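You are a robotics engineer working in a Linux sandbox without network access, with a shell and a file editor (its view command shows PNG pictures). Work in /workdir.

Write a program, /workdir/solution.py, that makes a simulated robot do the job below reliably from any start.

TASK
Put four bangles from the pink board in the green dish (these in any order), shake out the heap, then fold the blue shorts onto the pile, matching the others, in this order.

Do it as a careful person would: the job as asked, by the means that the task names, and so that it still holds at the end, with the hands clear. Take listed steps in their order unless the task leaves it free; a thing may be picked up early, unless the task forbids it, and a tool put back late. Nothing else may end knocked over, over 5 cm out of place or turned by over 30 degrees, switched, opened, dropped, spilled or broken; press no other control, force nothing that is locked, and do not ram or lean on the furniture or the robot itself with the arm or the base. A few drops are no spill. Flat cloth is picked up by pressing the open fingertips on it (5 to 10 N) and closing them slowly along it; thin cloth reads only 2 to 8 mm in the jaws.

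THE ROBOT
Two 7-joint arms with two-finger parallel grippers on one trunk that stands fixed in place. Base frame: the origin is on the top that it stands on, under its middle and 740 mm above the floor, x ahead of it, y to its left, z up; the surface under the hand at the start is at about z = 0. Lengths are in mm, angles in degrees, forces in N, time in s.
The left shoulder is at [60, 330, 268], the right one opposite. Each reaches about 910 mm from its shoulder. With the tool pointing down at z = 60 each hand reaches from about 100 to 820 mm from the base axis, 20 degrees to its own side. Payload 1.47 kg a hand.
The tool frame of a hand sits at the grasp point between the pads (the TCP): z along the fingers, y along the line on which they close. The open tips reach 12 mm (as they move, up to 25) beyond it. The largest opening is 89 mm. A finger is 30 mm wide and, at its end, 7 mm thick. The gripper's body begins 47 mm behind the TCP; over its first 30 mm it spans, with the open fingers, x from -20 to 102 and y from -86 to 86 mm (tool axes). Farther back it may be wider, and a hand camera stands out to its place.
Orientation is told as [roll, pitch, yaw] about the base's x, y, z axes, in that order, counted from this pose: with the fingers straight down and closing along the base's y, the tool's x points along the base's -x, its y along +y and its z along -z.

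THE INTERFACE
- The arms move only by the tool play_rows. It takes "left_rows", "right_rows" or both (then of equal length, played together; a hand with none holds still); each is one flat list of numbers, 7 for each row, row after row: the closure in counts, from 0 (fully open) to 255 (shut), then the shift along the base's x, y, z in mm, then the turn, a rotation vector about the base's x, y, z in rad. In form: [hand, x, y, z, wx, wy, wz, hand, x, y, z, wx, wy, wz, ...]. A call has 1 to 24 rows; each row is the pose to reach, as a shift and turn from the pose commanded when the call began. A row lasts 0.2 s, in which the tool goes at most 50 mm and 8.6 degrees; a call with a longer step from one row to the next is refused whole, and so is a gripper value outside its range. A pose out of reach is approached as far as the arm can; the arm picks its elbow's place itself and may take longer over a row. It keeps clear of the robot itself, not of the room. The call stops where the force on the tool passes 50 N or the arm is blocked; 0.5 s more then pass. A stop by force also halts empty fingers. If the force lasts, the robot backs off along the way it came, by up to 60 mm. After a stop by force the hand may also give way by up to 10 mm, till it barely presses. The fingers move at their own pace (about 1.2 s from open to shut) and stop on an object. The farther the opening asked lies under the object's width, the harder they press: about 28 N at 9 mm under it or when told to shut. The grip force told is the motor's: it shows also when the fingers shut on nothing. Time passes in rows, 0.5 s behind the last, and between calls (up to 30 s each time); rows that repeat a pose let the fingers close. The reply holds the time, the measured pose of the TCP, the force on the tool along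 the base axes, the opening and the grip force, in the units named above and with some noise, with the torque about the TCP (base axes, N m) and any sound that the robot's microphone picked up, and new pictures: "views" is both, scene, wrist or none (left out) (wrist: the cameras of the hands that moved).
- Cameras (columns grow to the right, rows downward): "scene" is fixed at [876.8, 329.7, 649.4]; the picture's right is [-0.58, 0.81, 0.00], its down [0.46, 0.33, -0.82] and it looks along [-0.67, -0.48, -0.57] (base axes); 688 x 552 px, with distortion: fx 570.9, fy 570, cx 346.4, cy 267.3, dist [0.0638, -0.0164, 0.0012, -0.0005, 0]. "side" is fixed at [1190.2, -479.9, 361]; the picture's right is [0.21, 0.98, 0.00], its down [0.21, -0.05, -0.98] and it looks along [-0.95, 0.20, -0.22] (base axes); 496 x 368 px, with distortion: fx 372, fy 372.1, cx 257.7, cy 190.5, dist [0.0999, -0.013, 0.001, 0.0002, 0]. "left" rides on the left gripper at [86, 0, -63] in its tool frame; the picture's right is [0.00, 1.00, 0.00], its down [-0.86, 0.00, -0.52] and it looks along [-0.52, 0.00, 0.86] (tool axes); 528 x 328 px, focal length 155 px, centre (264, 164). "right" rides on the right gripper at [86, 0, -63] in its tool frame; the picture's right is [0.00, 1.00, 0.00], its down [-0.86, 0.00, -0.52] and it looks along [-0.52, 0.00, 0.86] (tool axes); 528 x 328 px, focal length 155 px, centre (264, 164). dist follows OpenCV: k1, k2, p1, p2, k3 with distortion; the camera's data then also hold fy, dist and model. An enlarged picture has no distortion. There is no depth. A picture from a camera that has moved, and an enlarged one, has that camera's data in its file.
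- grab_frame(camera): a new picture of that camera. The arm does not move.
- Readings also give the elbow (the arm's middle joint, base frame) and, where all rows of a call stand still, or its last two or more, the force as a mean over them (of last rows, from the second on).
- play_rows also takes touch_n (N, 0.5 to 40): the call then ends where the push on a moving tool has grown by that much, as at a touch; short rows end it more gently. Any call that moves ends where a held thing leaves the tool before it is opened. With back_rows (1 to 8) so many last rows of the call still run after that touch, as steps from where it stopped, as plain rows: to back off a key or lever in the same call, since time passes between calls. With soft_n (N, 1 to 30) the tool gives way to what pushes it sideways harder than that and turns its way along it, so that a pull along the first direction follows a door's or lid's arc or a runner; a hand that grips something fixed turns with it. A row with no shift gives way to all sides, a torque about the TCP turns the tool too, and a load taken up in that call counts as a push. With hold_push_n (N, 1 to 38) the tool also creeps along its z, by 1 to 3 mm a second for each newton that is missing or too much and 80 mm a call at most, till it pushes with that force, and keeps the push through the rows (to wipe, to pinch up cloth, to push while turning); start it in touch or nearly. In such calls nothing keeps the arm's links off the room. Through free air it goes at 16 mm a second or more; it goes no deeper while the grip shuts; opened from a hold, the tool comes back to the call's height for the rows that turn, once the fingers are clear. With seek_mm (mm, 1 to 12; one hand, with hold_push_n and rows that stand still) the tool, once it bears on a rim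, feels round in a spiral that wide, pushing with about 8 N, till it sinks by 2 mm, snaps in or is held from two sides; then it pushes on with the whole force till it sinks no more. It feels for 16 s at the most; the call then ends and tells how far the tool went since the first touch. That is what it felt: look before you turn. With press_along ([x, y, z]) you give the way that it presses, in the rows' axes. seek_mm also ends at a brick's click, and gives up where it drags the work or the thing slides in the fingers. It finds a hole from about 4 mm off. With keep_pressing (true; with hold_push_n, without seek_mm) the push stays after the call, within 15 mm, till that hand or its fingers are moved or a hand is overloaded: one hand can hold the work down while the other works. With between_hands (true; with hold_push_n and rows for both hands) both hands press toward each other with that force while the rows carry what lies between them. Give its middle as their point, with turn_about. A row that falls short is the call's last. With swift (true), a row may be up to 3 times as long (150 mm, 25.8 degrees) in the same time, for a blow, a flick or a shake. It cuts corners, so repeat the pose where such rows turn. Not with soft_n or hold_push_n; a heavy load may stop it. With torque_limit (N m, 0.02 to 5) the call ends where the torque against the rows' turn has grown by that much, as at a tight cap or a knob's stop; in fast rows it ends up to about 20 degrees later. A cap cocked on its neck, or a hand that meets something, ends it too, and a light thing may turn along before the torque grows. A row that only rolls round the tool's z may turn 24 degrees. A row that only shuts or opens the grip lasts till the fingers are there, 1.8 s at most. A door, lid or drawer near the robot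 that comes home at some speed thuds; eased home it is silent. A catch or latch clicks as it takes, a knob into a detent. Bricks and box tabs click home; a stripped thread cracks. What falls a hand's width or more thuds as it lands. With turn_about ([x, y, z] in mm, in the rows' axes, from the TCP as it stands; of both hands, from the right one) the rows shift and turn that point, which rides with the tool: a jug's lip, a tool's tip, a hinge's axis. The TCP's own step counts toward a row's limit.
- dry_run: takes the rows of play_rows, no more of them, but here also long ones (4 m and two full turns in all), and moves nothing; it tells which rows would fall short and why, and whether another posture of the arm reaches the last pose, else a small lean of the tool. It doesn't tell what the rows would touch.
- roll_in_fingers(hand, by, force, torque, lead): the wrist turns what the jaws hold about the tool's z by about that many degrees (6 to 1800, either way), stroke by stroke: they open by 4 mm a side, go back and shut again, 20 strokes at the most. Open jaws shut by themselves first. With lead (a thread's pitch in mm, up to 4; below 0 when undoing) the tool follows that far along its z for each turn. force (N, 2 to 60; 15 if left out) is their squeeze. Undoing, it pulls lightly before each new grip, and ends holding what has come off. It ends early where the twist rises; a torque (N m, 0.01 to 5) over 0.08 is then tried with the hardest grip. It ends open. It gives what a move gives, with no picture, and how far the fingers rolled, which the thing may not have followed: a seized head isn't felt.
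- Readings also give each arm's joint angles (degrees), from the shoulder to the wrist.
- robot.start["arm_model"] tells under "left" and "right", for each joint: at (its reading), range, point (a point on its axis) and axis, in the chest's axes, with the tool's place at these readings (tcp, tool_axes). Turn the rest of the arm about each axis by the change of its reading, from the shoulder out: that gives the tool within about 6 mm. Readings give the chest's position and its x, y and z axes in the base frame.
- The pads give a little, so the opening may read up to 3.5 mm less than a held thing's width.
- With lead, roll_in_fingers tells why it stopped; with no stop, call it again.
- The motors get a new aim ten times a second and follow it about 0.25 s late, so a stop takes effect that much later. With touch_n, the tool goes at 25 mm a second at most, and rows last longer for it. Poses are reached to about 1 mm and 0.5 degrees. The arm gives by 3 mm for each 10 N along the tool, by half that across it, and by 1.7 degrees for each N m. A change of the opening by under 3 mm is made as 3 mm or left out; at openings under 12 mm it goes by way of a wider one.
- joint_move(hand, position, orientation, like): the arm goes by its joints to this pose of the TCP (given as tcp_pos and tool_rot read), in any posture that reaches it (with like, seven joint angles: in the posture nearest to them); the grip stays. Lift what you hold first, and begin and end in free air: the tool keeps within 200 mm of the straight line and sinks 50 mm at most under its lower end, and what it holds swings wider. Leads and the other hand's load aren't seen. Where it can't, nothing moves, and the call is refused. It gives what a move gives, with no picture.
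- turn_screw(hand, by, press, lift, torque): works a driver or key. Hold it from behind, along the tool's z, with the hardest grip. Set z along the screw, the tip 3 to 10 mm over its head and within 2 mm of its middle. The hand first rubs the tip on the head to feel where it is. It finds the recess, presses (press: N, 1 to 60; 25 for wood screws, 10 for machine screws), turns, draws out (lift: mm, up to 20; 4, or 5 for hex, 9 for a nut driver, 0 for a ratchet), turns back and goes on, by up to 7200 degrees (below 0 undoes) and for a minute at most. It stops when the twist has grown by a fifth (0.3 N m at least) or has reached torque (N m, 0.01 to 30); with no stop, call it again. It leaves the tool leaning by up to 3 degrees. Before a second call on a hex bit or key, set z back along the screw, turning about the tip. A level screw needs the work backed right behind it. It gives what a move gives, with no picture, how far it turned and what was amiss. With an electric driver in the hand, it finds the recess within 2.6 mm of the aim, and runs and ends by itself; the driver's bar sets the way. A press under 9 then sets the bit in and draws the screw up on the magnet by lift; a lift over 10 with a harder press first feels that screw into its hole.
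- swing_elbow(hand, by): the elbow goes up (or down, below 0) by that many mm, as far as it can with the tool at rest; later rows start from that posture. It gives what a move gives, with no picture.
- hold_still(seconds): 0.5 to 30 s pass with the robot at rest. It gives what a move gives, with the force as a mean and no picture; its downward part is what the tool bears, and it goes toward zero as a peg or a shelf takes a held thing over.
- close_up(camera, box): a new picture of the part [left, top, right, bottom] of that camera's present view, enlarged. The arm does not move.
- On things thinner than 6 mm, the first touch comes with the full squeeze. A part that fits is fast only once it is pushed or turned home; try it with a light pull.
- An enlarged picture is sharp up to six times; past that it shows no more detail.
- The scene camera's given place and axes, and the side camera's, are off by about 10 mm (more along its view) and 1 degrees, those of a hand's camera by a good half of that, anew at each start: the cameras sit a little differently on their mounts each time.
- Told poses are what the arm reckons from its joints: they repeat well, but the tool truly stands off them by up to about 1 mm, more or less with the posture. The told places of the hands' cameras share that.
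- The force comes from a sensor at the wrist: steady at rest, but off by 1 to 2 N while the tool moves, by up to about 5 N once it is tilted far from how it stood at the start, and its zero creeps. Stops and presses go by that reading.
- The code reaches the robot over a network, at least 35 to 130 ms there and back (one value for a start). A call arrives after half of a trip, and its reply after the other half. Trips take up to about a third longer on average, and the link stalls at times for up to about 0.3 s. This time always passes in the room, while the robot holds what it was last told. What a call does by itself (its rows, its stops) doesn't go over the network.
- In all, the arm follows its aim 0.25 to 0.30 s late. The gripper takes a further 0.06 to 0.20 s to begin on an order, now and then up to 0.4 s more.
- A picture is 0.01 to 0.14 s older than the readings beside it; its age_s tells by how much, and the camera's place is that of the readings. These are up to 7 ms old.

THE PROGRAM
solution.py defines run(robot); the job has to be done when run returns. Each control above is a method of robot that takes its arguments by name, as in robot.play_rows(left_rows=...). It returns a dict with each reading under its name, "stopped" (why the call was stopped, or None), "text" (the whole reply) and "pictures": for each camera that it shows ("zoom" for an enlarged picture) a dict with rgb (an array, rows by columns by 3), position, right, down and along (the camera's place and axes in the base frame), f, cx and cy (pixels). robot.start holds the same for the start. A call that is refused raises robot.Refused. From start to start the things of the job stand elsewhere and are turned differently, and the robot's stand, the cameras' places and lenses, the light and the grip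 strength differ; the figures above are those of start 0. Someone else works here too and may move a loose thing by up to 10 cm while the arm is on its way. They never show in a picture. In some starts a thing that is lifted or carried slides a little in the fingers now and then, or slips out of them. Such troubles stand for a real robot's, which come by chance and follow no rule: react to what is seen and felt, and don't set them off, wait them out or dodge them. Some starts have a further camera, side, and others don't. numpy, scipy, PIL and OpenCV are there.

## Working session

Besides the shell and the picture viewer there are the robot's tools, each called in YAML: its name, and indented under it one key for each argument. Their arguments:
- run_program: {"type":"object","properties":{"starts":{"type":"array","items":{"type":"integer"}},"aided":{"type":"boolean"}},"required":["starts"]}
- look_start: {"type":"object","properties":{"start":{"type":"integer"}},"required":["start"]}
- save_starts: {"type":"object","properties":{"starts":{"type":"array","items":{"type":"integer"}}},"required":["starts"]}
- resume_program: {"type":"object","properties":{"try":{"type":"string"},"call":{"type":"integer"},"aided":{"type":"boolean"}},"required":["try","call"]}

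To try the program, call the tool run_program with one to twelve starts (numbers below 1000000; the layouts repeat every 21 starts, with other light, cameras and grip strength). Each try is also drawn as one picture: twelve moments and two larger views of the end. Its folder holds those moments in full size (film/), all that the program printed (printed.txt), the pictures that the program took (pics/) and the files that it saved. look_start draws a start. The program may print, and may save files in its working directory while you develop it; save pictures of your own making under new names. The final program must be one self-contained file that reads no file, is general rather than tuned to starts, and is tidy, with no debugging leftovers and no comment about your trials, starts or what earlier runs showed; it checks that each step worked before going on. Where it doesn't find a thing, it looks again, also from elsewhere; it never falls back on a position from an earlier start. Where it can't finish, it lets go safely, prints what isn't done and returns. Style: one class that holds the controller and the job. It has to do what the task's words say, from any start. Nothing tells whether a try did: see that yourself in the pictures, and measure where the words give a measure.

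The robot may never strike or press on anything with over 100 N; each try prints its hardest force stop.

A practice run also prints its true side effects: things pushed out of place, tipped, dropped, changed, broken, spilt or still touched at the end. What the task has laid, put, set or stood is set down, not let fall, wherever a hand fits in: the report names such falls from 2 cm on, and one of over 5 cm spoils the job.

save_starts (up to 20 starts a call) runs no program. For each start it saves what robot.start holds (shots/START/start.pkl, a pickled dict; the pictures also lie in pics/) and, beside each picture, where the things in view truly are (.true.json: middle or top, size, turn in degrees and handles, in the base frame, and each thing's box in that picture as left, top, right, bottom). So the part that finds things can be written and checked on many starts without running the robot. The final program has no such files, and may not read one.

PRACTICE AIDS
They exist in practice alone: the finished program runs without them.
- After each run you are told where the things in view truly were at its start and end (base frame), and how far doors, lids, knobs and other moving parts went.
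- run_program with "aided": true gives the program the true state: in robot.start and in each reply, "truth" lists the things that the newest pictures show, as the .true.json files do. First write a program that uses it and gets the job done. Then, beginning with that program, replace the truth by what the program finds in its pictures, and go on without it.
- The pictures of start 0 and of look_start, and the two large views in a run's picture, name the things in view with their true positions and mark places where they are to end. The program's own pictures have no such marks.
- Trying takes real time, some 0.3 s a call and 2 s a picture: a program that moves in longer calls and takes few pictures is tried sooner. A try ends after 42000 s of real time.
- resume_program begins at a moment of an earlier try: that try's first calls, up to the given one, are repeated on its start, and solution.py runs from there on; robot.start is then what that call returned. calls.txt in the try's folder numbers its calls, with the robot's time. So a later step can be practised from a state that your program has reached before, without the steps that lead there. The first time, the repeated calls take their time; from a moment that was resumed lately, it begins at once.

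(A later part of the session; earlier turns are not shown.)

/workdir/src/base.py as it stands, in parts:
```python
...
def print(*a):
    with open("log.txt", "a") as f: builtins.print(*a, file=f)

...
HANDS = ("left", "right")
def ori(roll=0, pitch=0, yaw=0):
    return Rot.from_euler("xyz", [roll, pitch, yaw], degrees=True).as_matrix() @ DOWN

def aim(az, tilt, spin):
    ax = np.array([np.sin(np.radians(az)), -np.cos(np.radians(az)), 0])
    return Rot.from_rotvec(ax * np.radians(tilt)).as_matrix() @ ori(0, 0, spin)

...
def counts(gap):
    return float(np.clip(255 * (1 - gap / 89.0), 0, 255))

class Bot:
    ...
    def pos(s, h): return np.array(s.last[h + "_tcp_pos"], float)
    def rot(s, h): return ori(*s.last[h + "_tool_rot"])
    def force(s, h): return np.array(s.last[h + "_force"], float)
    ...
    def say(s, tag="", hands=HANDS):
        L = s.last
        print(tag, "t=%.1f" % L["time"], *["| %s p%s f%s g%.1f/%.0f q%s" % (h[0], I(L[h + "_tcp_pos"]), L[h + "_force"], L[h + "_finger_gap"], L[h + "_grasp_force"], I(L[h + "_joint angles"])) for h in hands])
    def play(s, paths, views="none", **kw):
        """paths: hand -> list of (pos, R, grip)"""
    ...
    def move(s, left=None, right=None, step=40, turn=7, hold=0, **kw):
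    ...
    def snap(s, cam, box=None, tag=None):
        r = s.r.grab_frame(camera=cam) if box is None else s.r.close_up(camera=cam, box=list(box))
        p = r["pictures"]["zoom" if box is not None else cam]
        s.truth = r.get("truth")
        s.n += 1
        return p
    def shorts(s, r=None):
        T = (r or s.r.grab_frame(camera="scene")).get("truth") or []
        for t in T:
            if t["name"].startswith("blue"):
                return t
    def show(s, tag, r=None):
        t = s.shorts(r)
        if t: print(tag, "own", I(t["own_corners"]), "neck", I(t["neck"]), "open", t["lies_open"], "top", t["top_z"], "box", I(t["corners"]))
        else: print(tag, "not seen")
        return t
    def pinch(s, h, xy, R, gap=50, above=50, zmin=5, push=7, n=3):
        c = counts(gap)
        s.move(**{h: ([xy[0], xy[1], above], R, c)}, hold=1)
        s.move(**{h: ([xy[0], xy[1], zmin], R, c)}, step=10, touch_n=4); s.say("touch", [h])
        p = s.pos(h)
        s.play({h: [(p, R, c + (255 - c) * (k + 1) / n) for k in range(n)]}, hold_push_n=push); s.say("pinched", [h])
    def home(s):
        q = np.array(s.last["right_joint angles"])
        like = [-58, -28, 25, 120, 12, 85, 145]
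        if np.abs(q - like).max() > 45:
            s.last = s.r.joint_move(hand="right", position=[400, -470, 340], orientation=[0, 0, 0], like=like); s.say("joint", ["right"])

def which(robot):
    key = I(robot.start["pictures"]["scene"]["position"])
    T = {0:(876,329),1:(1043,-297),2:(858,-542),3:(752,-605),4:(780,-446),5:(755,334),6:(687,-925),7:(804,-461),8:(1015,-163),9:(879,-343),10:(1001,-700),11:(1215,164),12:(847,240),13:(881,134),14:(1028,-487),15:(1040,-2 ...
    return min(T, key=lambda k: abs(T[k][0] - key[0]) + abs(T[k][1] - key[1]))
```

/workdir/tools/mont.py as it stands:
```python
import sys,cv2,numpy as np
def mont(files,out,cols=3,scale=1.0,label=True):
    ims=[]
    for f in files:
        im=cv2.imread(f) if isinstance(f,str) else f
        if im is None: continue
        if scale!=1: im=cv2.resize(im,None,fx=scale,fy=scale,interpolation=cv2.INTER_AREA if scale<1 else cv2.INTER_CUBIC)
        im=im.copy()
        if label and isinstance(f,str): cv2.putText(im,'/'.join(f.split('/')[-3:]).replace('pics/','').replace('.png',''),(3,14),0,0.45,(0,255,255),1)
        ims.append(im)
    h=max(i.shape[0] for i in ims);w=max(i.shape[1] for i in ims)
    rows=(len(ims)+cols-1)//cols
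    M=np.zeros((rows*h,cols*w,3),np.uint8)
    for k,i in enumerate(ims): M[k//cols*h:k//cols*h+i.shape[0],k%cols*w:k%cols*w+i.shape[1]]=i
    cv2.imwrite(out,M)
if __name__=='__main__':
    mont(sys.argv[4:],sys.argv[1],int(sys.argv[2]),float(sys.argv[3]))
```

```bash
cd /workdir; for s in 1 3 4 16; do echo == $s; grep "^pinched\|^hang\|closed\|^two\|^flat\|STOP.*blocked\|left the" runs/007_start$s/log.txt | cut -c1-125; ls runs/007_start$s/pics | grep png | grep -v 000| xargs; done
```

```text
== 1
pinched t=9.7 | r p[142, -656, 29] f[0.8, -0.5, 6.9] g10.4/27 q[-73, 0, -2, 156, 1, 23, 60]
hang own [[349, -317, 215], [438, -396, 50], [247, -305, 360], [366, -373, 628]] neck [310, -349, 513] open 0.14 top 667.0 bo
hang own [[352, -335, 213], [429, -409, 51], [251, -333, 356], [366, -373, 628]] neck [311, -358, 513] open 0.13 top 667.0 bo
closed t=22.4 | l p[251, -321, 358] f[0.0, -0.2, -0.4] g0.0/18 q[53, 11, 22, 105, 122, 16, -131]
hang own [[351, -330, 213], [450, -379, 50], [254, -368, 357], [366, -373, 628]] neck [316, -372, 515] open 0.13 top 667.0 bo
closed t=28.3 | l p[223, -249, 381] f[0.0, -0.3, -0.5] g0.0/23 q[10, -8, 63, 114, 176, 5, -169]
hang own [[364, -340, 212], [451, -399, 52], [263, -355, 354], [366, -373, 628]] neck [316, -367, 513] open 0.13 top 667.0 bo
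closed t=36.5 | l p[257, -365, 351] f[-0.1, -0.2, -0.4] g0.0/23 q[29, 33, 45, 88, 68, 40, -105]
011_left.png 013_left.png 015_left.png 020_left.png 022_left.png 027_left.png 030_left.png
== 3
pinched t=9.3 | r p[22, -705, 29] f[1.8, 0.6, 8.6] g9.9/26 q[-69, 7, -25, 148, 7, 25, 17]
hang own [[365, -389, 194], [293, -300, 27], [418, -450, 346], [361, -392, 622]] neck [434, -393, 442] open 0.14 top 657.0 bo
hang own [[377, -414, 196], [409, -302, 22], [375, -479, 351], [357, -391, 625]] neck [419, -431, 443] open 0.14 top 657.0 bo
closed t=24.7 | l p[375, -490, 349] f[0.7, 1.8, 2.3] g12.3/24 q[64, 58, 11, 43, 65, 19, -78]
STOP stopped in row 8 (right hand): the held thing left the tool; the comma
two own [[459, -317, 380], [410, -273, 161], [333, -241, 331], [496, -416, 353]] neck [365, -381, 357] open 0.13 top 563.0 bo
flat own [[322, -276, 48], [378, -215, 2], [300, -228, 7], [335, -500, 4]] neck [299, -401, 2] open 0.29 top 91.0 box [[443, 
010_left.png 013_left.png 015_left.png 018_left.png 027_scene.png 028_side.png 030_side.png 034_side.png 036_scene.png 037_side.png 043_right.png
== 4
pinched t=9.5 | r p[19, -603, 29] f[0.6, -0.7, 6.2] g10.5/25 q[-63, -12, -41, 168, -22, 23, 57]
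hang own [[478, -418, 209], [423, -331, 29], [415, -482, 341], [419, -398, 639]] neck [426, -413, 503] open 0.12 top 653.0 bo
hang own [[447, -416, 209], [448, -312, 32], [436, -490, 347], [419, -398, 639]] neck [429, -420, 507] open 0.12 top 653.0 bo
closed t=23.8 | l p[432, -478, 349] f[-0.1, 1.8, 1.7] g9.4/26 q[62, 69, -1, 23, 66, 31, -69]
STOP stopped in row 8 (right hand): the held thing left the tool; the comma
two own [[402, -360, 374], [457, -227, 214], [484, -356, 432], [425, -437, 358]] neck [452, -375, 449] open 0.11 top 575.0 bo
flat own [[308, -323, 5], [452, -140, 11], [294, -357, 67], [335, -486, 22]] neck [274, -385, 37] open 0.26 top 87.0 box [[46
011_left.png 013_left.png 015_left.png 018_left.png 027_scene.png 028_side.png 030_side.png 034_side.png 037_scene.png 038_side.png 044_right.png
== 16
pinched t=9.1 | r p[167, -610, 29] f[0.9, -1.4, 6.2] g10.0/25 q[-67, -6, -2, 164, 0, 22, 96]
STOP stopped in row 9 (right hand): the held thing left the tool; the comma
hang own [[172, -666, 1], [257, -759, 2], [294, -577, 1], [223, -436, 2]] neck [351, -499, 12] open 0.32 top 81.0 box [[400, 
hang own [[172, -666, 1], [257, -759, 2], [294, -577, 1], [205, -436, 1]] neck [350, -499, 13] open 0.32 top 81.0 box [[400, 
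closed t=26.0 | l p[309, -497, 31] f[-0.2, -0.4, 0.7] g6.8/13 q[69, 84, 11, 34, 119, 18, -136]
two own [[442, -310, 41], [358, -419, 2], [449, -260, 289], [398, -258, 410]] neck [424, -298, 463] open 0.14 top 518.0 box [
flat own [[482, -309, 2], [368, -452, 2], [408, -223, 36], [251, -220, 18]] neck [235, -278, 9] open 0.29 top 65.0 box [[540,
010_left.png 013_left.png 015_left.png 018_left.png 027_scene.png 028_side.png 030_side.png 034_side.png 036_scene.png 037_side.png 043_right.png
```

```bash
cd /workdir; python3 tools/mont.py tmp/a.png 4 0.9 runs/007_start1/pics/{011,013,015,027}_left.png runs/007_start3/pics/{010,013,015,018}_left.png runs/007_start4/pics/{011,013,015,018}_left.png; for s in 1 3 4 16; do grep -A4 "^pinched" runs/007_start$s/log.txt | sed 's/| l p[^|]*//' | cut -c1-90; done
```

```text
pinched t=9.7 | r p[142, -656, 29] f[0.8, -0.5, 6.9] g10.4/27 q[-73, 0, -2, 156, 1, 23, 60
 t=11.0 | r p[170, -651, 147] f[0.3, 0.4, -0.9] g10.0/26 q[-70, -18, -1, 150, 0, 49, 65]
 t=16.0 | r p[360, -380, 660] f[-0.2, -0.5, -3.1] g9.6/24 q[-45, -4, -5, 62, 63, 136, 82]
hang own [[349, -317, 215], [438, -396, 50], [247, -305, 360], [366, -373, 628]] neck [310
 t=18.3 
pinched t=9.3 | r p[22, -705, 29] f[1.8, 0.6, 8.6] g9.9/26 q[-69, 7, -25, 148, 7, 25, 17]
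 t=10.5 | r p[50, -700, 147] f[0.2, -0.3, -0.8] g9.9/25 q[-66, -13, -25, 144, -8, 49, 33]
 t=16.6 | r p[359, -380, 660] f[0.0, -0.2, -2.9] g3.5/8 q[-40, -4, -10, 62, 62, 136, 82]
hang own [[365, -389, 194], [293, -300, 27], [418, -450, 346], [361, -392, 622]] neck [434
 t=18.9 
pinched t=9.5 | r p[19, -603, 29] f[0.6, -0.7, 6.2] g10.5/25 q[-63, -12, -41, 168, -22, 23
 t=10.9 | r p[49, -600, 147] f[0.1, -0.3, -0.7] g10.5/25 q[-65, -39, -27, 161, -20, 56, 65
 t=16.1 | r p[400, -380, 660] f[-0.3, -0.3, -3.1] g6.6/15 q[-32, -37, 6, 94, 22, 81, 69]
hang own [[478, -418, 209], [423, -331, 29], [415, -482, 341], [419, -398, 639]] neck [426
 t=18.4 
pinched t=9.1 | r p[167, -610, 29] f[0.9, -1.4, 6.2] g10.0/25 q[-67, -6, -2, 164, 0, 22, 9
 t=10.5 | r p[194, -606, 146] f[0.2, -0.4, -0.8] g10.0/25 q[-65, -26, 1, 156, 1, 50, 101]
STOP stopped in row 9 (right hand): the held thing left the tool; the comma
 t=15.8 | r p[400, -380, 660] f[0.4, 0.0, 0.0] g0.0/23 q[-37, -37, 8, 94, 25, 82, 67]
hang own [[172, -666, 1], [257, -759, 2], [294, -577, 1], [223, -436, 2]] neck [351, -499,
```

View /workdir/tmp/a.png

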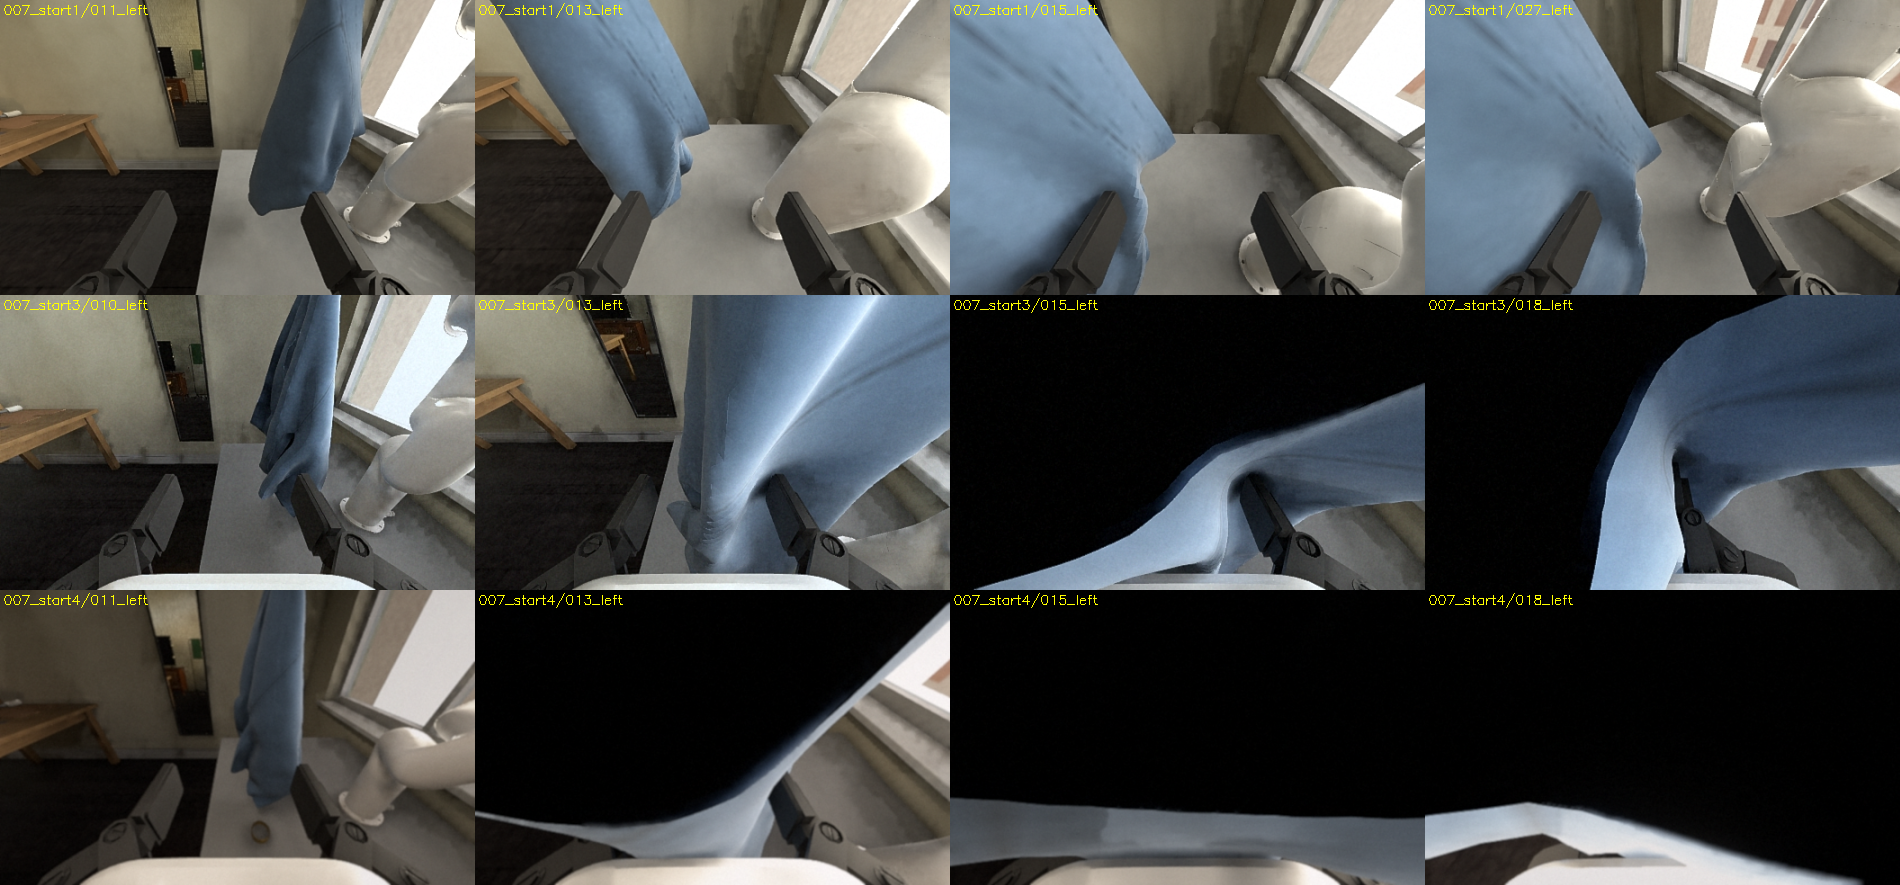

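```bash
cd /workdir
python3 - <<'E'
s=open('src/base.py').read()
a=s.index('    def pinch');b=s.index('    def home')
s=s[:a]+'''    def still(s, grips, **kw):
        args = {}
        for h, gs in grips.items():
            args[h + "_rows"] = [float(v) for g in gs for v in (g, 0, 0, 0, 0, 0, 0)]
            s.grip[h] = gs[-1]
        s.last = s.r.play_rows(views="none", **args, **kw)
        if s.last["stopped"]: print("STOP", s.last["stopped"][:70])
    def pinch(s, h, xy, R, gap=50, above=45, zmin=5, push=7, n=1):
        c = counts(gap)
        s.move(**{h: ([xy[0], xy[1], above], R, c)})
        s.move(**{h: ([xy[0], xy[1], zmin], R, c)}, step=10, touch_n=4); s.say("touch", [h])
        s.still({h: [c + (255 - c) * (k + 1) / n for k in range(n)]}, hold_push_n=push); s.say("pinched", [h])
'''+s[b:]
open('src/base.py','w').write(s)
E
cat > src/e6.py <<'E'
def run(robot):
    b = Bot(robot)
    v = which(robot)
    t = b.shorts(robot.start)
    b.home()
    W = np.array(t["own_corners"][3]); N = np.array(t["neck"])
    yaw = np.degrees(np.arctan2(*(N - W)[1::-1])) - 12.3
    Q = Rot.from_euler("z", yaw - 3, degrees=True).as_matrix()
    gap, d, n = {1: (50, 25, 1), 3: (62, 33, 1), 4: (62, 33, 3), 16: (50, 25, 3), 7: (74, 30, 1), 9: (50, 34, 1)}[v]
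    xy = W + Q @ [d, -3, 0]
    R = ori(0, 0, yaw + 177)
    b.move(left=([470, -120, 380], aim(-90, 90, 90)), right=([300, -560, 250], ori(0, 0, 90), counts(gap)), step=48, turn=8.3)
    b.move(right=([xy[0], xy[1], 120], R), step=48, turn=8.3); b.say()
    b.pinch("right", xy, R, gap=gap, n=n)
    b.snap("right")
    b.move(right=([xy[0] + 30, xy[1], 150], None), step=45); b.say("lifted", ["right"])
    b.move(right=([260, -560, 450], ori(0, 0, 140)), step=48)
    b.move(right=([350, -420, 655], aim(0, 22, 95)), step=45, hold=4); b.say("hung", ["right"])
    if b.gap("right") < 1: return
    t = b.show("hang", b.r.grab_frame(camera="left"))
    W2 = np.array(t["own_corners"][2])
    R = aim(-90, 78, 90); d = R[:, 2]
    b.move(left=(W2 - 100 * d, R, counts(75)), hold=1, step=48); b.say("", ["left"])
    t = b.show("hang", b.r.grab_frame(camera="left"))
    W2 = np.array(t["own_corners"][2])
    b.move(left=(W2 + 15 * d, R), step=30, hold=1); b.snap("left")
    b.still({"left": [255]}); b.say("closed", ["left"]); b.snap("left")
    if b.gap("left") < 1: return
    yl = -300
    b.move(left=([420, yl, 520], aim(-90, 70, 90)), right=([420, yl - 320, 520], aim(-30, 30, 180)), step=40); b.say()
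    for k in range(7):
        b.move(right=(b.pos("right") + [0, -12, 0],)); b.say("stretch")
        if b.force("right")[1] - b.force("left")[1] > 5: break
    b.show("two"); b.snap("side")
    if min(b.gap("left"), b.gap("right")) < 1: return
    P = {h: (b.pos(h), b.rot(h)) for h in HANDS}
    b.play({h: [(P[h][0] + [dx, 0, dz], P[h][1], 255) for dx, dz in ((30, 0), (-30, -40), (30, 0), (-30, -40), (30, 0), (-30, -40), (0, 0), (0, 0), (0, 0))] for h in HANDS}, swift=True); b.say("shaken")
    b.snap("side")
    if min(b.gap("left"), b.gap("right")) < 1: return
    yl, yr = P["left"][0][1], P["right"][0][1]
    b.move(left=([560, yl, 440], aim(-75, 70, 95)), right=([560, yr, 440], aim(-30, 30, 190)), step=30); b.say()
    b.move(left=([400, yl, 200], aim(-85, 55, 90)), right=([400, yr, 200], aim(0, 0, 210)), step=40); b.say()
    b.snap("side")
    b.move(left=([200, yl, 45], aim(-90, 45, 90)), right=([200, yr, 40], aim(0, 0, 220)), step=40); b.say()
    b.show("laid"); b.snap("side")
    b.still({h: [counts(50)] for h in HANDS})
    b.move(left=([200, yl + 60, 130], None), right=([200, yr, 150], None), step=48)
    b.move(left=([350, -20, 300], aim(-90, 20, 90)), step=48)
    b.move(right=([340, (yl + yr) / 2, 400], aim(0, 31, 180), 0), hold=1, step=48); b.say()
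    b.show("flat", b.r.grab_frame(camera="right"))
E
cat src/base.py src/e6.py > solution.py
```

```text
(no output)
```

run_program:
  starts: [1,3,4,16,7,9]
  aided: true

```text
start 1: the program ran to its end; ended at 59 s after 37 calls; force stops 0; side effects: none; picture: runs/008_start1/film.png
truly, at the start (base frame, mm): bangle middle [553.0, -103.0, 13.0], turned 87.0 degrees; keep dish top [471.0, 159.0, 10.0], turned 89.0 degrees; bangle middle [424.0, -61.0, 15.0], turned -91.0 degrees; bangle middle [507.0, 18.0, 15.0], turned -91.0 degrees; bangle middle [421.0, 22.0, 15.0], turned -91.0 degrees; blue denim shorts middle [241.0, -706.0, 33.0], its own corners (two of the hem, then the upper outer ends) [[173.0, -774.0, 1.0], [288.0, -748.0, 1.0], [290.0, -682.0, 3.0], [114.0, -652.0, 6.0]], the middle of its top edge [272.0, -606.0, 1.0], 24% lying open; folded cream shorts middle [232.0, 80.0, 34.0], turned 90.0 degrees; folded black shorts middle [242.0, 81.0, 15.0], turned 88.0 degrees; pink board middle [318.0, 71.0, 3.0], turned 89.0 degrees; green dish middle [471.0, 159.0, 19.0], turned 89.0 degrees
truly, at the end (base frame, mm): bangle middle [553.0, -103.0, 13.0], turned 87.0 degrees; keep dish top [471.0, 159.0, 10.0], turned 89.0 degrees; bangle middle [424.0, -61.0, 15.0], turned -91.0 degrees; bangle middle [507.0, 18.0, 15.0], turned -91.0 degrees; bangle middle [421.0, 22.0, 15.0], turned -91.0 degrees; blue denim shorts middle [388.0, -508.0, 8.0], its own corners (two of the hem, then the upper outer ends) [[486.0, -734.0, 2.0], [481.0, -244.0, 2.0], [182.0, -324.0, 27.0], [162.0, -683.0, 8.0]], the middle of its top edge [172.0, -487.0, 2.0], 75% lying open; folded cream shorts middle [232.0, 80.0, 34.0], turned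 90.0 degrees; pink board middle [318.0, 71.0, 3.0], turned 89.0 degrees; folded black shorts middle [242.0, 81.0, 15.0], turned 88.0 degrees; green dish middle [471.0, 159.0, 19.0], turned 89.0 degrees
truly, parts that move: pink mailer left inner wall turns from 90 (shut) to 0 (open) degrees: 0 at the start, 0 to 0 on the way, 0 at the end; pink mailer left wall top turns from 90 (shut) to 0 (open) degrees: 0 at the start, 0 to 0 on the way, 0 at the end; pink mailer left outer wall turns from 90 (shut) to 0 (open) degrees: 0 at the start, 0 to 0 on the way, 0 at the end

start 3: the program ran to its end; ended at 56 s after 36 calls; force stops 0; side effects: none; picture: runs/008_start3/film.png
truly, at the start (base frame, mm): bangle middle [527.0, -122.0, 15.0], turned 119.0 degrees; keep dish top [482.0, 121.0, 10.0], turned 87.0 degrees; bangle middle [543.0, -23.0, 15.0], turned 15.0 degrees; bangle middle [427.0, -14.0, 15.0], turned -93.0 degrees; bangle middle [426.0, -96.0, 15.0], turned -93.0 degrees; blue denim shorts middle [143.0, -727.0, 33.0], its own corners (two of the hem, then the upper outer ends) [[99.0, -812.0, 2.0], [201.0, -752.0, 1.0], [182.0, -689.0, 3.0], [5.0, -715.0, 6.0]], the middle of its top edge [142.0, -622.0, 1.0], 24% lying open; green dish middle [482.0, 121.0, 19.0], turned 87.0 degrees; pink board middle [326.0, 40.0, 3.0], turned 87.0 degrees; folded cream shorts middle [241.0, 52.0, 34.0], turned 88.0 degrees; folded black shorts middle [249.0, 50.0, 15.0], turned 85.0 degrees
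truly, at the end (base frame, mm): bangle middle [527.0, -122.0, 15.0], turned 119.0 degrees; keep dish top [482.0, 121.0, 10.0], turned 87.0 degrees; bangle middle [543.0, -23.0, 15.0], turned 15.0 degrees; bangle middle [427.0, -14.0, 15.0], turned -93.0 degrees; bangle middle [426.0, -96.0, 15.0], turned -93.0 degrees; blue denim shorts middle [394.0, -523.0, 11.0], its own corners (two of the hem, then the upper outer ends) [[576.0, -713.0, 30.0], [421.0, -335.0, 2.0], [196.0, -324.0, 23.0], [163.0, -681.0, 14.0]], the middle of its top edge [177.0, -491.0, 2.0], 73% lying open; folded cream shorts middle [241.0, 52.0, 34.0], turned 88.0 degrees; pink board middle [326.0, 40.0, 3.0], turned 87.0 degrees; folded black shorts middle [249.0, 50.0, 15.0], turned 85.0 degrees; green dish middle [482.0, 121.0, 19.0], turned 87.0 degrees

start 4: the program ran to its end; ended at 48 s after 34 calls; force stops 0; side effects: none; picture: runs/008_start4/film.png
truly, at the start (base frame, mm): bangle middle [429.0, -249.0, 9.0], turned 140.0 degrees; keep dish top [464.0, 177.0, 10.0], turned 94.0 degrees; bangle middle [521.0, -43.0, 15.0], turned -86.0 degrees; bangle middle [425.0, 36.0, 15.0], turned -86.0 degrees; bangle middle [547.0, 45.0, 15.0], turned -112.0 degrees; blue denim shorts middle [115.0, -661.0, 33.0], its own corners (two of the hem, then the upper outer ends) [[43.0, -723.0, 1.0], [160.0, -706.0, 1.0], [166.0, -640.0, 3.0], [-8.0, -598.0, 6.0]], the middle of its top edge [153.0, -563.0, 1.0], 24% lying open; folded cream shorts middle [232.0, 79.0, 34.0], turned 95.0 degrees; folded black shorts middle [241.0, 85.0, 15.0], turned 92.0 degrees; pink board middle [318.0, 77.0, 3.0], turned 94.0 degrees; green dish middle [464.0, 177.0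, 19.0], turned 94.0 degrees
truly, at the end (base frame, mm): bangle middle [429.0, -249.0, 9.0], turned 140.0 degrees; keep dish top [464.0, 177.0, 10.0], turned 94.0 degrees; bangle middle [521.0, -43.0, 15.0], turned -86.0 degrees; bangle middle [425.0, 36.0, 15.0], turned -86.0 degrees; bangle middle [547.0, 45.0, 15.0], turned -112.0 degrees; blue denim shorts middle [402.0, -500.0, 11.0], its own corners (two of the hem, then the upper outer ends) [[581.0, -680.0, 23.0], [484.0, -289.0, 2.0], [196.0, -314.0, 27.0], [167.0, -661.0, 20.0]], the middle of its top edge [187.0, -484.0, 2.0], 75% lying open; folded cream shorts middle [232.0, 79.0, 34.0], turned 95.0 degrees; pink board middle [318.0, 77.0, 3.0], turned 94.0 degrees; folded black shorts middle [241.0, 85.0, 15.0], turned 92.0 degrees; green dish middle [464.0, 177.0, 19.0], turned 94.0 degrees
truly, parts that move: pink mailer left inner wall turns from 90 (shut) to 0 (open) degrees: 0 at the start, 0 to 0 on the way, 0 at the end; pink mailer left wall top turns from 90 (shut) to 0 (open) degrees: 0 at the start, 0 to 0 on the way, 0 at the end; pink mailer left outer wall turns from 90 (shut) to 0 (open) degrees: 0 at the start, 0 to 0 on the way, 0 at the end; pink mailer left front ear turns from 90 (shut) to 0 (open) degrees: -0 at the start, -0 to -0 on the way, -0 at the end

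start 16: the program ran to its end; ended at 51 s after 35 calls; force stops 0; side effects: none; picture: runs/008_start16/film.png
truly, at the start (base frame, mm): bangle middle [429.0, 38.0, 15.0], turned -86.0 degrees; keep dish top [467.0, 179.0, 10.0], turned 94.0 degrees; bangle middle [515.0, 42.0, 15.0], turned -86.0 degrees; bangle middle [413.0, -258.0, 9.0], turned 119.0 degrees; bangle middle [557.0, -37.0, 15.0], turned -143.0 degrees; blue denim shorts middle [230.0, -715.0, 33.0], its own corners (two of the hem, then the upper outer ends) [[137.0, -740.0, 1.0], [250.0, -775.0, 1.0], [285.0, -718.0, 3.0], [146.0, -605.0, 6.0]], the middle of its top edge [307.0, -644.0, 1.0], 24% lying open; green dish middle [467.0, 179.0, 19.0], turned 94.0 degrees; pink board middle [322.0, 78.0, 3.0], turned 94.0 degrees; folded cream shorts middle [236.0, 80.0, 34.0], turned 95.0 degrees; folded black shorts middle [244.0, 84.0, 15.0], turned 93.0 degrees
truly, at the end (base frame, mm): bangle middle [429.0, 38.0, 15.0], turned -86.0 degrees; keep dish top [467.0, 179.0, 10.0], turned 94.0 degrees; bangle middle [515.0, 42.0, 15.0], turned -86.0 degrees; bangle middle [413.0, -258.0, 9.0], turned 119.0 degrees; bangle middle [557.0, -37.0, 15.0], turned -143.0 degrees; blue denim shorts middle [398.0, -497.0, 11.0], its own corners (two of the hem, then the upper outer ends) [[544.0, -689.0, 2.0], [482.0, -245.0, 2.0], [192.0, -310.0, 31.0], [170.0, -667.0, 10.0]], the middle of its top edge [182.0, -474.0, 2.0], 74% lying open; folded cream shorts middle [236.0, 80.0, 34.0], turned 95.0 degrees; pink board middle [322.0, 78.0, 3.0], turned 94.0 degrees; folded black shorts middle [244.0, 84.0, 15.0], turned 93.0 degrees; green dish middle [467.0, 179.0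, 19.0], turned 94.0 degrees

start 7: the program ran to its end; ended at 39 s after 26 calls; force stops 0; side effects: denim shorts is still touched; picture: runs/008_start7/film.png
truly, at the start (base frame, mm): bangle middle [428.0, -74.0, 15.0], turned -92.0 degrees; keep dish top [480.0, 144.0, 10.0], turned 88.0 degrees; bangle middle [536.0, -79.0, 15.0], turned 91.0 degrees; bangle middle [427.0, 8.0, 15.0], turned -92.0 degrees; bangle middle [526.0, 16.0, 15.0], turned -70.0 degrees; blue denim shorts middle [166.0, -776.0, 30.0], its own corners (two of the hem, then the upper outer ends) [[79.0, -813.0, 2.0], [196.0, -830.0, -5.0], [221.0, -770.0, 3.0], [67.0, -679.0, 6.0]], the middle of its top edge [232.0, -693.0, 1.0], 24% lying open; green dish middle [480.0, 144.0, 19.0], turned 88.0 degrees; pink board middle [325.0, 60.0, 3.0], turned 88.0 degrees; folded cream shorts middle [240.0, 70.0, 34.0], turned 89.0 degrees; folded black shorts middle [249.0, 70.0, 15.0], turned 87.0 degrees
truly, at the end (base frame, mm): bangle middle [428.0, -74.0, 15.0], turned -92.0 degrees; keep dish top [480.0, 144.0, 10.0], turned 88.0 degrees; bangle middle [536.0, -79.0, 15.0], turned 91.0 degrees; bangle middle [427.0, 8.0, 15.0], turned -92.0 degrees; bangle middle [526.0, 16.0, 15.0], turned -70.0 degrees; blue denim shorts middle [452.0, -701.0, 219.0], its own corners (two of the hem, then the upper outer ends) [[464.0, -766.0, 99.0], [431.0, -662.0, 2.0], [362.0, -680.0, 177.0], [396.0, -709.0, 491.0]], the middle of its top edge [409.0, -718.0, 313.0], 13% lying open

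start 9: the program ran to its end; ended at 49 s after 33 calls; force stops 0; side effects: none; picture: runs/008_start9/film.png
truly, at the start (base frame, mm): bangle middle [518.0, -243.0, 9.0], turned 116.0 degrees; keep dish top [462.0, 159.0, 10.0], turned 94.0 degrees; bangle middle [425.0, 18.0, 15.0], turned -86.0 degrees; bangle middle [550.0, -99.0, 13.0], turned -110.0 degrees; bangle middle [511.0, 22.0, 15.0], turned -86.0 degrees; blue denim shorts middle [197.0, -739.0, 33.0], its own corners (two of the hem, then the upper outer ends) [[130.0, -808.0, 2.0], [245.0, -780.0, 1.0], [246.0, -714.0, 3.0], [69.0, -688.0, 6.0]], the middle of its top edge [226.0, -639.0, 1.0], 24% lying open; folded cream shorts middle [232.0, 58.0, 34.0], turned 96.0 degrees; folded black shorts middle [240.0, 63.0, 15.0], turned 93.0 degrees; pink board middle [318.0, 58.0, 3.0], turned 94.0 degrees; green dish middle [462.0, 159.0, 19.0], turned 94.0 degrees
truly, at the end (base frame, mm): keep dish top [462.0, 159.0, 10.0], turned 94.0 degrees; bangle middle [425.0, 18.0, 15.0], turned -86.0 degrees; bangle middle [550.0, -99.0, 13.0], turned -110.0 degrees; bangle middle [511.0, 22.0, 15.0], turned -86.0 degrees; blue denim shorts middle [394.0, -482.0, 10.0], its own corners (two of the hem, then the upper outer ends) [[538.0, -669.0, 2.0], [581.0, -281.0, 2.0], [182.0, -300.0, 28.0], [167.0, -649.0, 10.0]], the middle of its top edge [177.0, -465.0, 2.0], 77% lying open; folded cream shorts middle [232.0, 58.0, 34.0], turned 96.0 degrees; pink board middle [318.0, 58.0, 3.0], turned 94.0 degrees; folded black shorts middle [240.0, 63.0, 15.0], turned 93.0 degrees; green dish middle [462.0, 159.0, 19.0], turned 94.0 degrees
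truly, parts that move: pink mailer left inner wall turns from 90 (shut) to 0 (open) degrees: 0 at the start, 0 to 0 on the way, 0 at the end; pink mailer left outer wall turns from 90 (shut) to 0 (open) degrees: 0 at the start, 0 to 0 on the way, 0 at the end; pink mailer left front ear turns from 90 (shut) to 0 (open) degrees: -0 at the start, -0 to -0 on the way, -0 at the end
```

```bash
cd /workdir; for s in 1 3 4 16 7 9; do echo == $s; grep "^pinched\|^hung\|^hang\|closed\|^flat\|STOP.*blocked\|left the" runs/008_start$s/log.txt | sed 's/ q\[.*//; s/ top .*//' | uniq -w 4; ls runs/008_start$s/pics | grep png | grep -v 000| sed 's/.png//' | xargs; done
```

```text
== 1
pinched t=15.2 | r p[140, -656, 29] f[0.6, -0.2, 7.2] g6.3/8
hung t=21.9 | r p[350, -421, 655] f[-0.2, 0.1, -3.1] g4.8/4
hang own [[343, -413, 207], [338, -523, 9], [310, -311, 310], [348, -388, 636]] neck [301, -382, 443] open 0.15
closed t=31.8 | l p[331, -330, 303] f[-0.2, -0.3, -0.2] g4.1/6
flat own [[486, -734, 2], [481, -244, 2], [182, -324, 27], [162, -683, 8]] neck [172, -487, 2] open 0.75
008_right 013_left 015_left 017_left 020_left 028_scene 029_side 031_side 035_side 037_scene 038_side 044_right
== 3
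pinched t=13.2 | r p[38, -710, 30] f[1.2, -1.7, 7.2] g4.0/27
hung t=20.0 | r p[350, -421, 655] f[-0.2, -0.6, -3.1] g3.5/27
hang own [[363, -418, 225], [270, -505, 38], [393, -338, 319], [363, -387, 644]] neck [344, -379, 459] open 0.15
closed t=29.7 | l p[408, -363, 314] f[0.7, -1.1, 0.0] g2.4/6
flat own [[576, -713, 30], [421, -335, 2], [196, -324, 23], [163, -681, 14]] neck [177, -491, 2] open 0.73
008_right 013_left 015_left 017_left 020_left 027_scene 028_side 030_side 034_side 036_scene 037_side 043_right
== 4
pinched t=13.0 | r p[25, -604, 30] f[0.2, -2.0, 6.1] g3.8/27
hung t=19.6 | r p[349, -420, 655] f[-0.2, -0.4, -3.2] g3.5/28
hang own [[353, -429, 225], [269, -505, 41], [399, -349, 317], [364, -386, 643]] neck [350, -378, 458] open 0.15
closed t=25.6 | l p[412, -366, 315] f[0.3, -0.1, 0.1] g2.1/28
flat own [[581, -680, 23], [484, -289, 2], [196, -314, 27], [167, -661, 20]] neck [187, -484, 2] open 0.75
008_right 013_left 015_left 017_left 020_left 025_scene 026_side 028_side 032_side 034_scene 035_side 041_right
== 16
pinched t=12.3 | r p[168, -623, 29] f[-0.3, -1.4, 6.0] g3.6/28
hung t=18.8 | r p[349, -420, 655] f[0.3, -0.2, -3.1] g3.6/28
hang own [[334, -424, 216], [289, -544, 22], [368, -330, 313], [351, -386, 635]] neck [323, -380, 440] open 0.16
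closed t=28.0 | l p[379, -344, 311] f[0.2, -0.2, 0.2] g2.4/8
flat own [[544, -689, 2], [482, -245, 2], [192, -310, 31], [170, -667, 10]] neck [182, -474, 2] open 0.74
008_right 013_left 015_left 017_left 020_left 026_scene 027_side 029_side 033_side 035_scene 036_side 042_right
== 7
pinched t=12.1 | r p[95, -694, 30] f[0.1, -1.6, 6.3] g5.2/19
hung t=20.4 | r p[350, -420, 654] f[0.2, -0.3, -3.3] g4.4/28
hang own [[361, -406, 222], [314, -509, 11], [397, -333, 321], [357, -387, 639]] neck [342, -368, 461] open 0.13
closed t=29.6 | l p[389, -358, 313] f[0.0, -0.6, 0.3] g2.8/3
STOP stopped in row 1 (left hand): the held thing left the tool; the comman
008_right 013_left 015_left 017_left 020_left 030_scene 031_side
== 9
pinched t=12.0 | r p[104, -692, 30] f[0.1, -0.4, 7.0] g5.5/18
hung t=19.4 | r p[349, -420, 655] f[-0.1, -0.2, -4.0] g4.0/28
hang own [[353, -420, 215], [262, -498, 39], [413, -363, 315], [363, -385, 638]] neck [372, -389, 479] open 0.15
closed t=25.1 | l p[429, -384, 312] f[-0.2, 0.4, 0.1] g8.8/28
flat own [[538, -669, 2], [581, -281, 2], [182, -300, 28], [167, -649, 10]] neck [177, -465, 2] open 0.77
008_right 013_left 015_left 017_left 020_left 023_scene 024_side 026_side 030_side 032_scene 033_side 039_right
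```

```bash
cd /workdir; python3 tools/mont.py tmp/a.png 4 0.9 runs/008_start1/pics/{013_left,015_left,029_side,044_right}.png runs/008_start4/pics/{013_left,015_left,028_side,041_right}.png runs/008_start9/pics/{013_left,017_left,030_side,039_right}.png; for s in 1 7 16; do echo == $s; grep " t=" runs/008_start$s/log.txt | sed 's/ q\[[^]]*\]//g; s/ p\[[^]]*\]//g' | sed -n '2,19p' | cut -c1-100 | awk '{printf "%s ;", $0} END {print ""}' | sed 's/ f\[[^]]*\]//g'; done; grep stretch runs/008_start4/log.txt | sed 's/ q\[[^]]*\]//g'
```

```text
== 1
touch t=9.5 | r g50.0/1 ;pinched t=15.2 | r g6.3/8 ;lifted t=16.7 | r g4.8/4 ;hung t=21.9 | r g4.8/4 ; t=23.9 | l g74.7/0 ;closed t=31.8 | l g4.1/6 ; t=35.5 | l g4.1/5 | r g4.8/4 ;stretch t=36.4 | l g4.1/6 | r g4.8/4 ;stretch t=37.3 | l g4.1/5 | r g4.8/4 ;stretch t=38.2 | l g4.1/6 | r g4.8/4 ;stretch t=39.1 | l g4.1/6 | r g4.8/4 ;stretch t=40.0 | l g4.1/5 | r g4.8/5 ;shaken t=42.8 | l g4.1/5 | r g4.8/4 ; t=45.0 | l g4.1/6 | r g4.8/4 ; t=47.4 | l g4.1/5 | r g4.8/4 ; t=49.6 | l g4.1/6 | r g4.8/5 ; t=58.9 | l g49.6/0 | r g88.8/0 ;
== 7
touch t=9.2 | r g74.4/0 ;pinched t=12.1 | r g5.2/19 ;lifted t=13.5 | r g4.8/18 ;hung t=20.4 | r g4.4/28 ; t=21.9 | l g74.8/0 ;closed t=29.6 | l g2.8/3 ; t=32.9 | l g2.8/4 | r g4.4/28 ;stretch t=33.7 | l g2.8/4 | r g4.4/28 ;stretch t=34.6 | l g2.8/3 | r g4.4/28 ;stretch t=35.4 | l g2.8/3 | r g4.4/28 ;stretch t=36.3 | l g0.0/15 | r g4.4/28 ;stretch t=37.2 | l g0.0/22 | r g4.4/28 ;stretch t=38.0 | l g0.0/23 | r g4.4/28 ;stretch t=38.9 | l g0.0/23 | r g4.4/28 ;
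== 16
touch t=8.6 | r g50.0/0 ;pinched t=12.3 | r g3.6/28 ;lifted t=13.8 | r g3.6/27 ;hung t=18.8 | r g3.6/28 ; t=20.7 | l g74.8/0 ;closed t=28.0 | l g2.4/8 ; t=31.3 | l g2.4/8 | r g3.6/28 ;stretch t=32.1 | l g2.4/8 | r g3.6/28 ;stretch t=33.0 | l g2.4/8 | r g3.6/28 ;stretch t=33.8 | l g2.4/7 | r g3.6/28 ;shaken t=36.4 | l g2.4/8 | r g3.6/28 ; t=38.2 | l g2.4/8 | r g3.6/28 ; t=40.5 | l g2.4/7 | r g3.6/28 ; t=42.5 | l g2.4/8 | r g3.6/28 ; t=50.5 | l g49.2/0 | r g88.8/0 ;
stretch t=30.0 | l p[420, -301, 519] f[0.4, -1.5, -1.8] g2.1/28 | r p[420, -632, 521] f[0.0, 0.9, -1.6] g3.5/28
stretch t=30.8 | l p[419, -301, 519] f[0.5, -3.5, -1.9] g2.1/28 | r p[419, -643, 521] f[-0.3, 2.8, -1.5] g3.5/28
```

View /workdir/tmp/a.png

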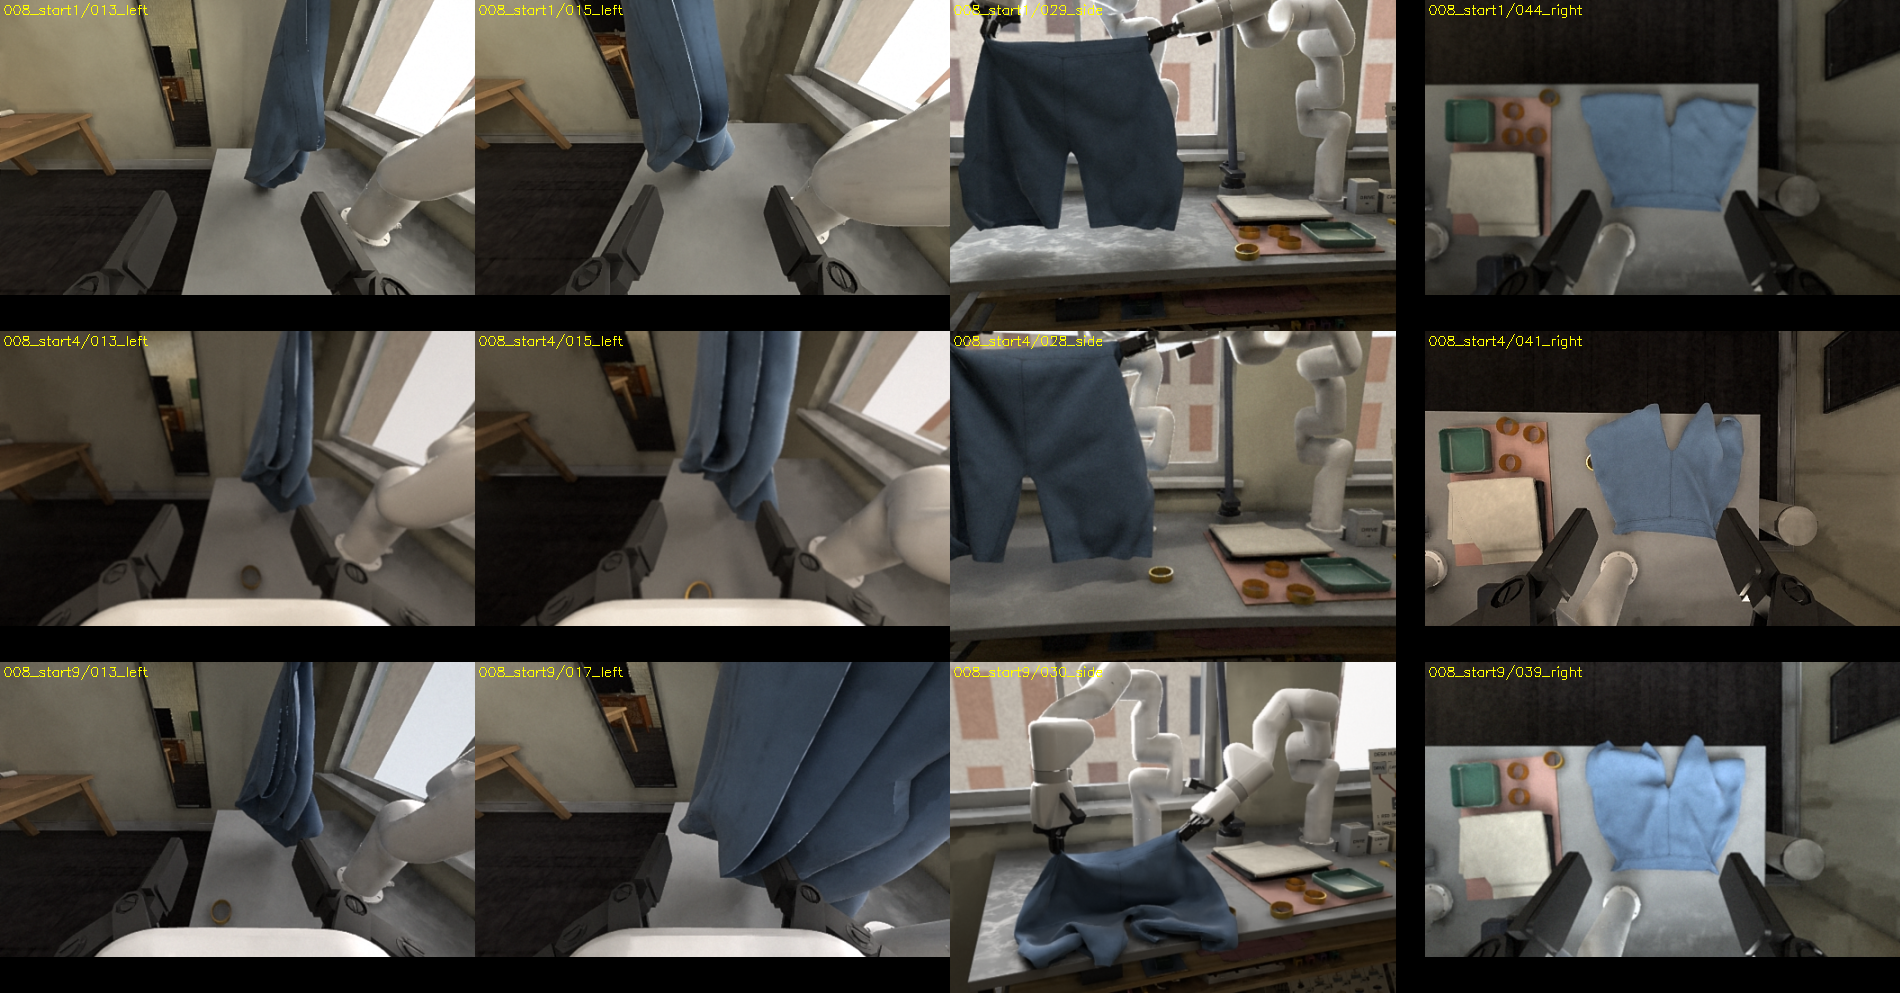

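```bash
cd /workdir
sed -n '8,18p' runs/008_start1/calls.txt | xargs
cat > src/e7.py <<'E'
def run(robot):
    b = Bot(robot)
    b.grip["left"] = counts(75)
    def extra():
        print("   ", [l for l in b.last["text"].split("\n") if not l.startswith(("left_", "right_", "chest", "time", "left joints", "right joints"))])
    def mv(h, gs, dz=1.5):
        rows = [float(v) for k, g in enumerate(gs) for v in (g, 0, 0, dz * (k + 1) / len(gs), 0, 0, 0)]
        b.last = b.r.play_rows(views="none", **{h + "_rows": rows}); b.grip[h] = gs[-1]
    b.say("begin")
    b.still({"left": [255]}); b.say("A pure", ["left"]); extra()
    b.still({"left": [255]}); b.say("A again", ["left"]); extra()
    b.still({"left": [240, 255]}); b.say("A 240,255", ["left"]); extra()
    b.still({"left": [counts(40)]}); b.say("open", ["left"])
    mv("left", [255] * 5); b.say("B moving", ["left"]); extra()
    b.last = b.r.hold_still(seconds=0.5); b.say("B wait", ["left"])
    b.still({"right": [255]}); b.say("R again", ["right"]); extra()
    mv("right", [245, 255, 255]); b.say("R 245,255", ["right"]); extra()
    b.last = b.r.hold_still(seconds=0.5); b.say("R wait", ["right"])
E
cat src/base.py src/e7.py > solution.py
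```

```text
8 18.9 s play_rows 9 21.9 s play_rows 10 22.1 s grab_frame 11 23.9 s play_rows 12 24.1 s grab_frame 13 26.0 s play_rows 14 26.1 s grab_frame 15 31.8 s play_rows 16 31.9 s grab_frame 17 35.5 s play_rows 18 36.4 s play_rows
```

resume_program:
  try: "008_start1"
  call: 14
  aided: true

```text
start 1: the program ran to its end; ended at 52 s after 9 calls; force stops 0; side effects: denim shorts is still touched; picture: runs/009_start1/film.png
truly, at the start (base frame, mm): bangle middle [553.0, -103.0, 13.0], turned 87.0 degrees; keep dish top [471.0, 159.0, 10.0], turned 89.0 degrees; bangle middle [424.0, -61.0, 15.0], turned -91.0 degrees; bangle middle [507.0, 18.0, 15.0], turned -91.0 degrees; bangle middle [421.0, 22.0, 15.0], turned -91.0 degrees; blue denim shorts middle [241.0, -706.0, 33.0], its own corners (two of the hem, then the upper outer ends) [[173.0, -774.0, 1.0], [288.0, -748.0, 1.0], [290.0, -682.0, 3.0], [114.0, -652.0, 6.0]], the middle of its top edge [272.0, -606.0, 1.0], 24% lying open; folded cream shorts middle [232.0, 80.0, 34.0], turned 90.0 degrees; folded black shorts middle [242.0, 81.0, 15.0], turned 88.0 degrees; pink board middle [318.0, 71.0, 3.0], turned 89.0 degrees; green dish middle [471.0, 159.0, 19.0], turned 89.0 degrees
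truly, at the end (base frame, mm): bangle middle [553.0, -103.0, 13.0], turned 87.0 degrees; keep dish top [471.0, 159.0, 10.0], turned 89.0 degrees; bangle middle [424.0, -61.0, 15.0], turned -91.0 degrees; bangle middle [507.0, 18.0, 15.0], turned -91.0 degrees; bangle middle [421.0, 22.0, 15.0], turned -91.0 degrees; blue denim shorts middle [365.0, -434.0, 326.0], its own corners (two of the hem, then the upper outer ends) [[366.0, -435.0, 210.0], [348.0, -527.0, 12.0], [331.0, -332.0, 301.0], [348.0, -389.0, 637.0]], the middle of its top edge [307.0, -382.0, 441.0], 13% lying open
```

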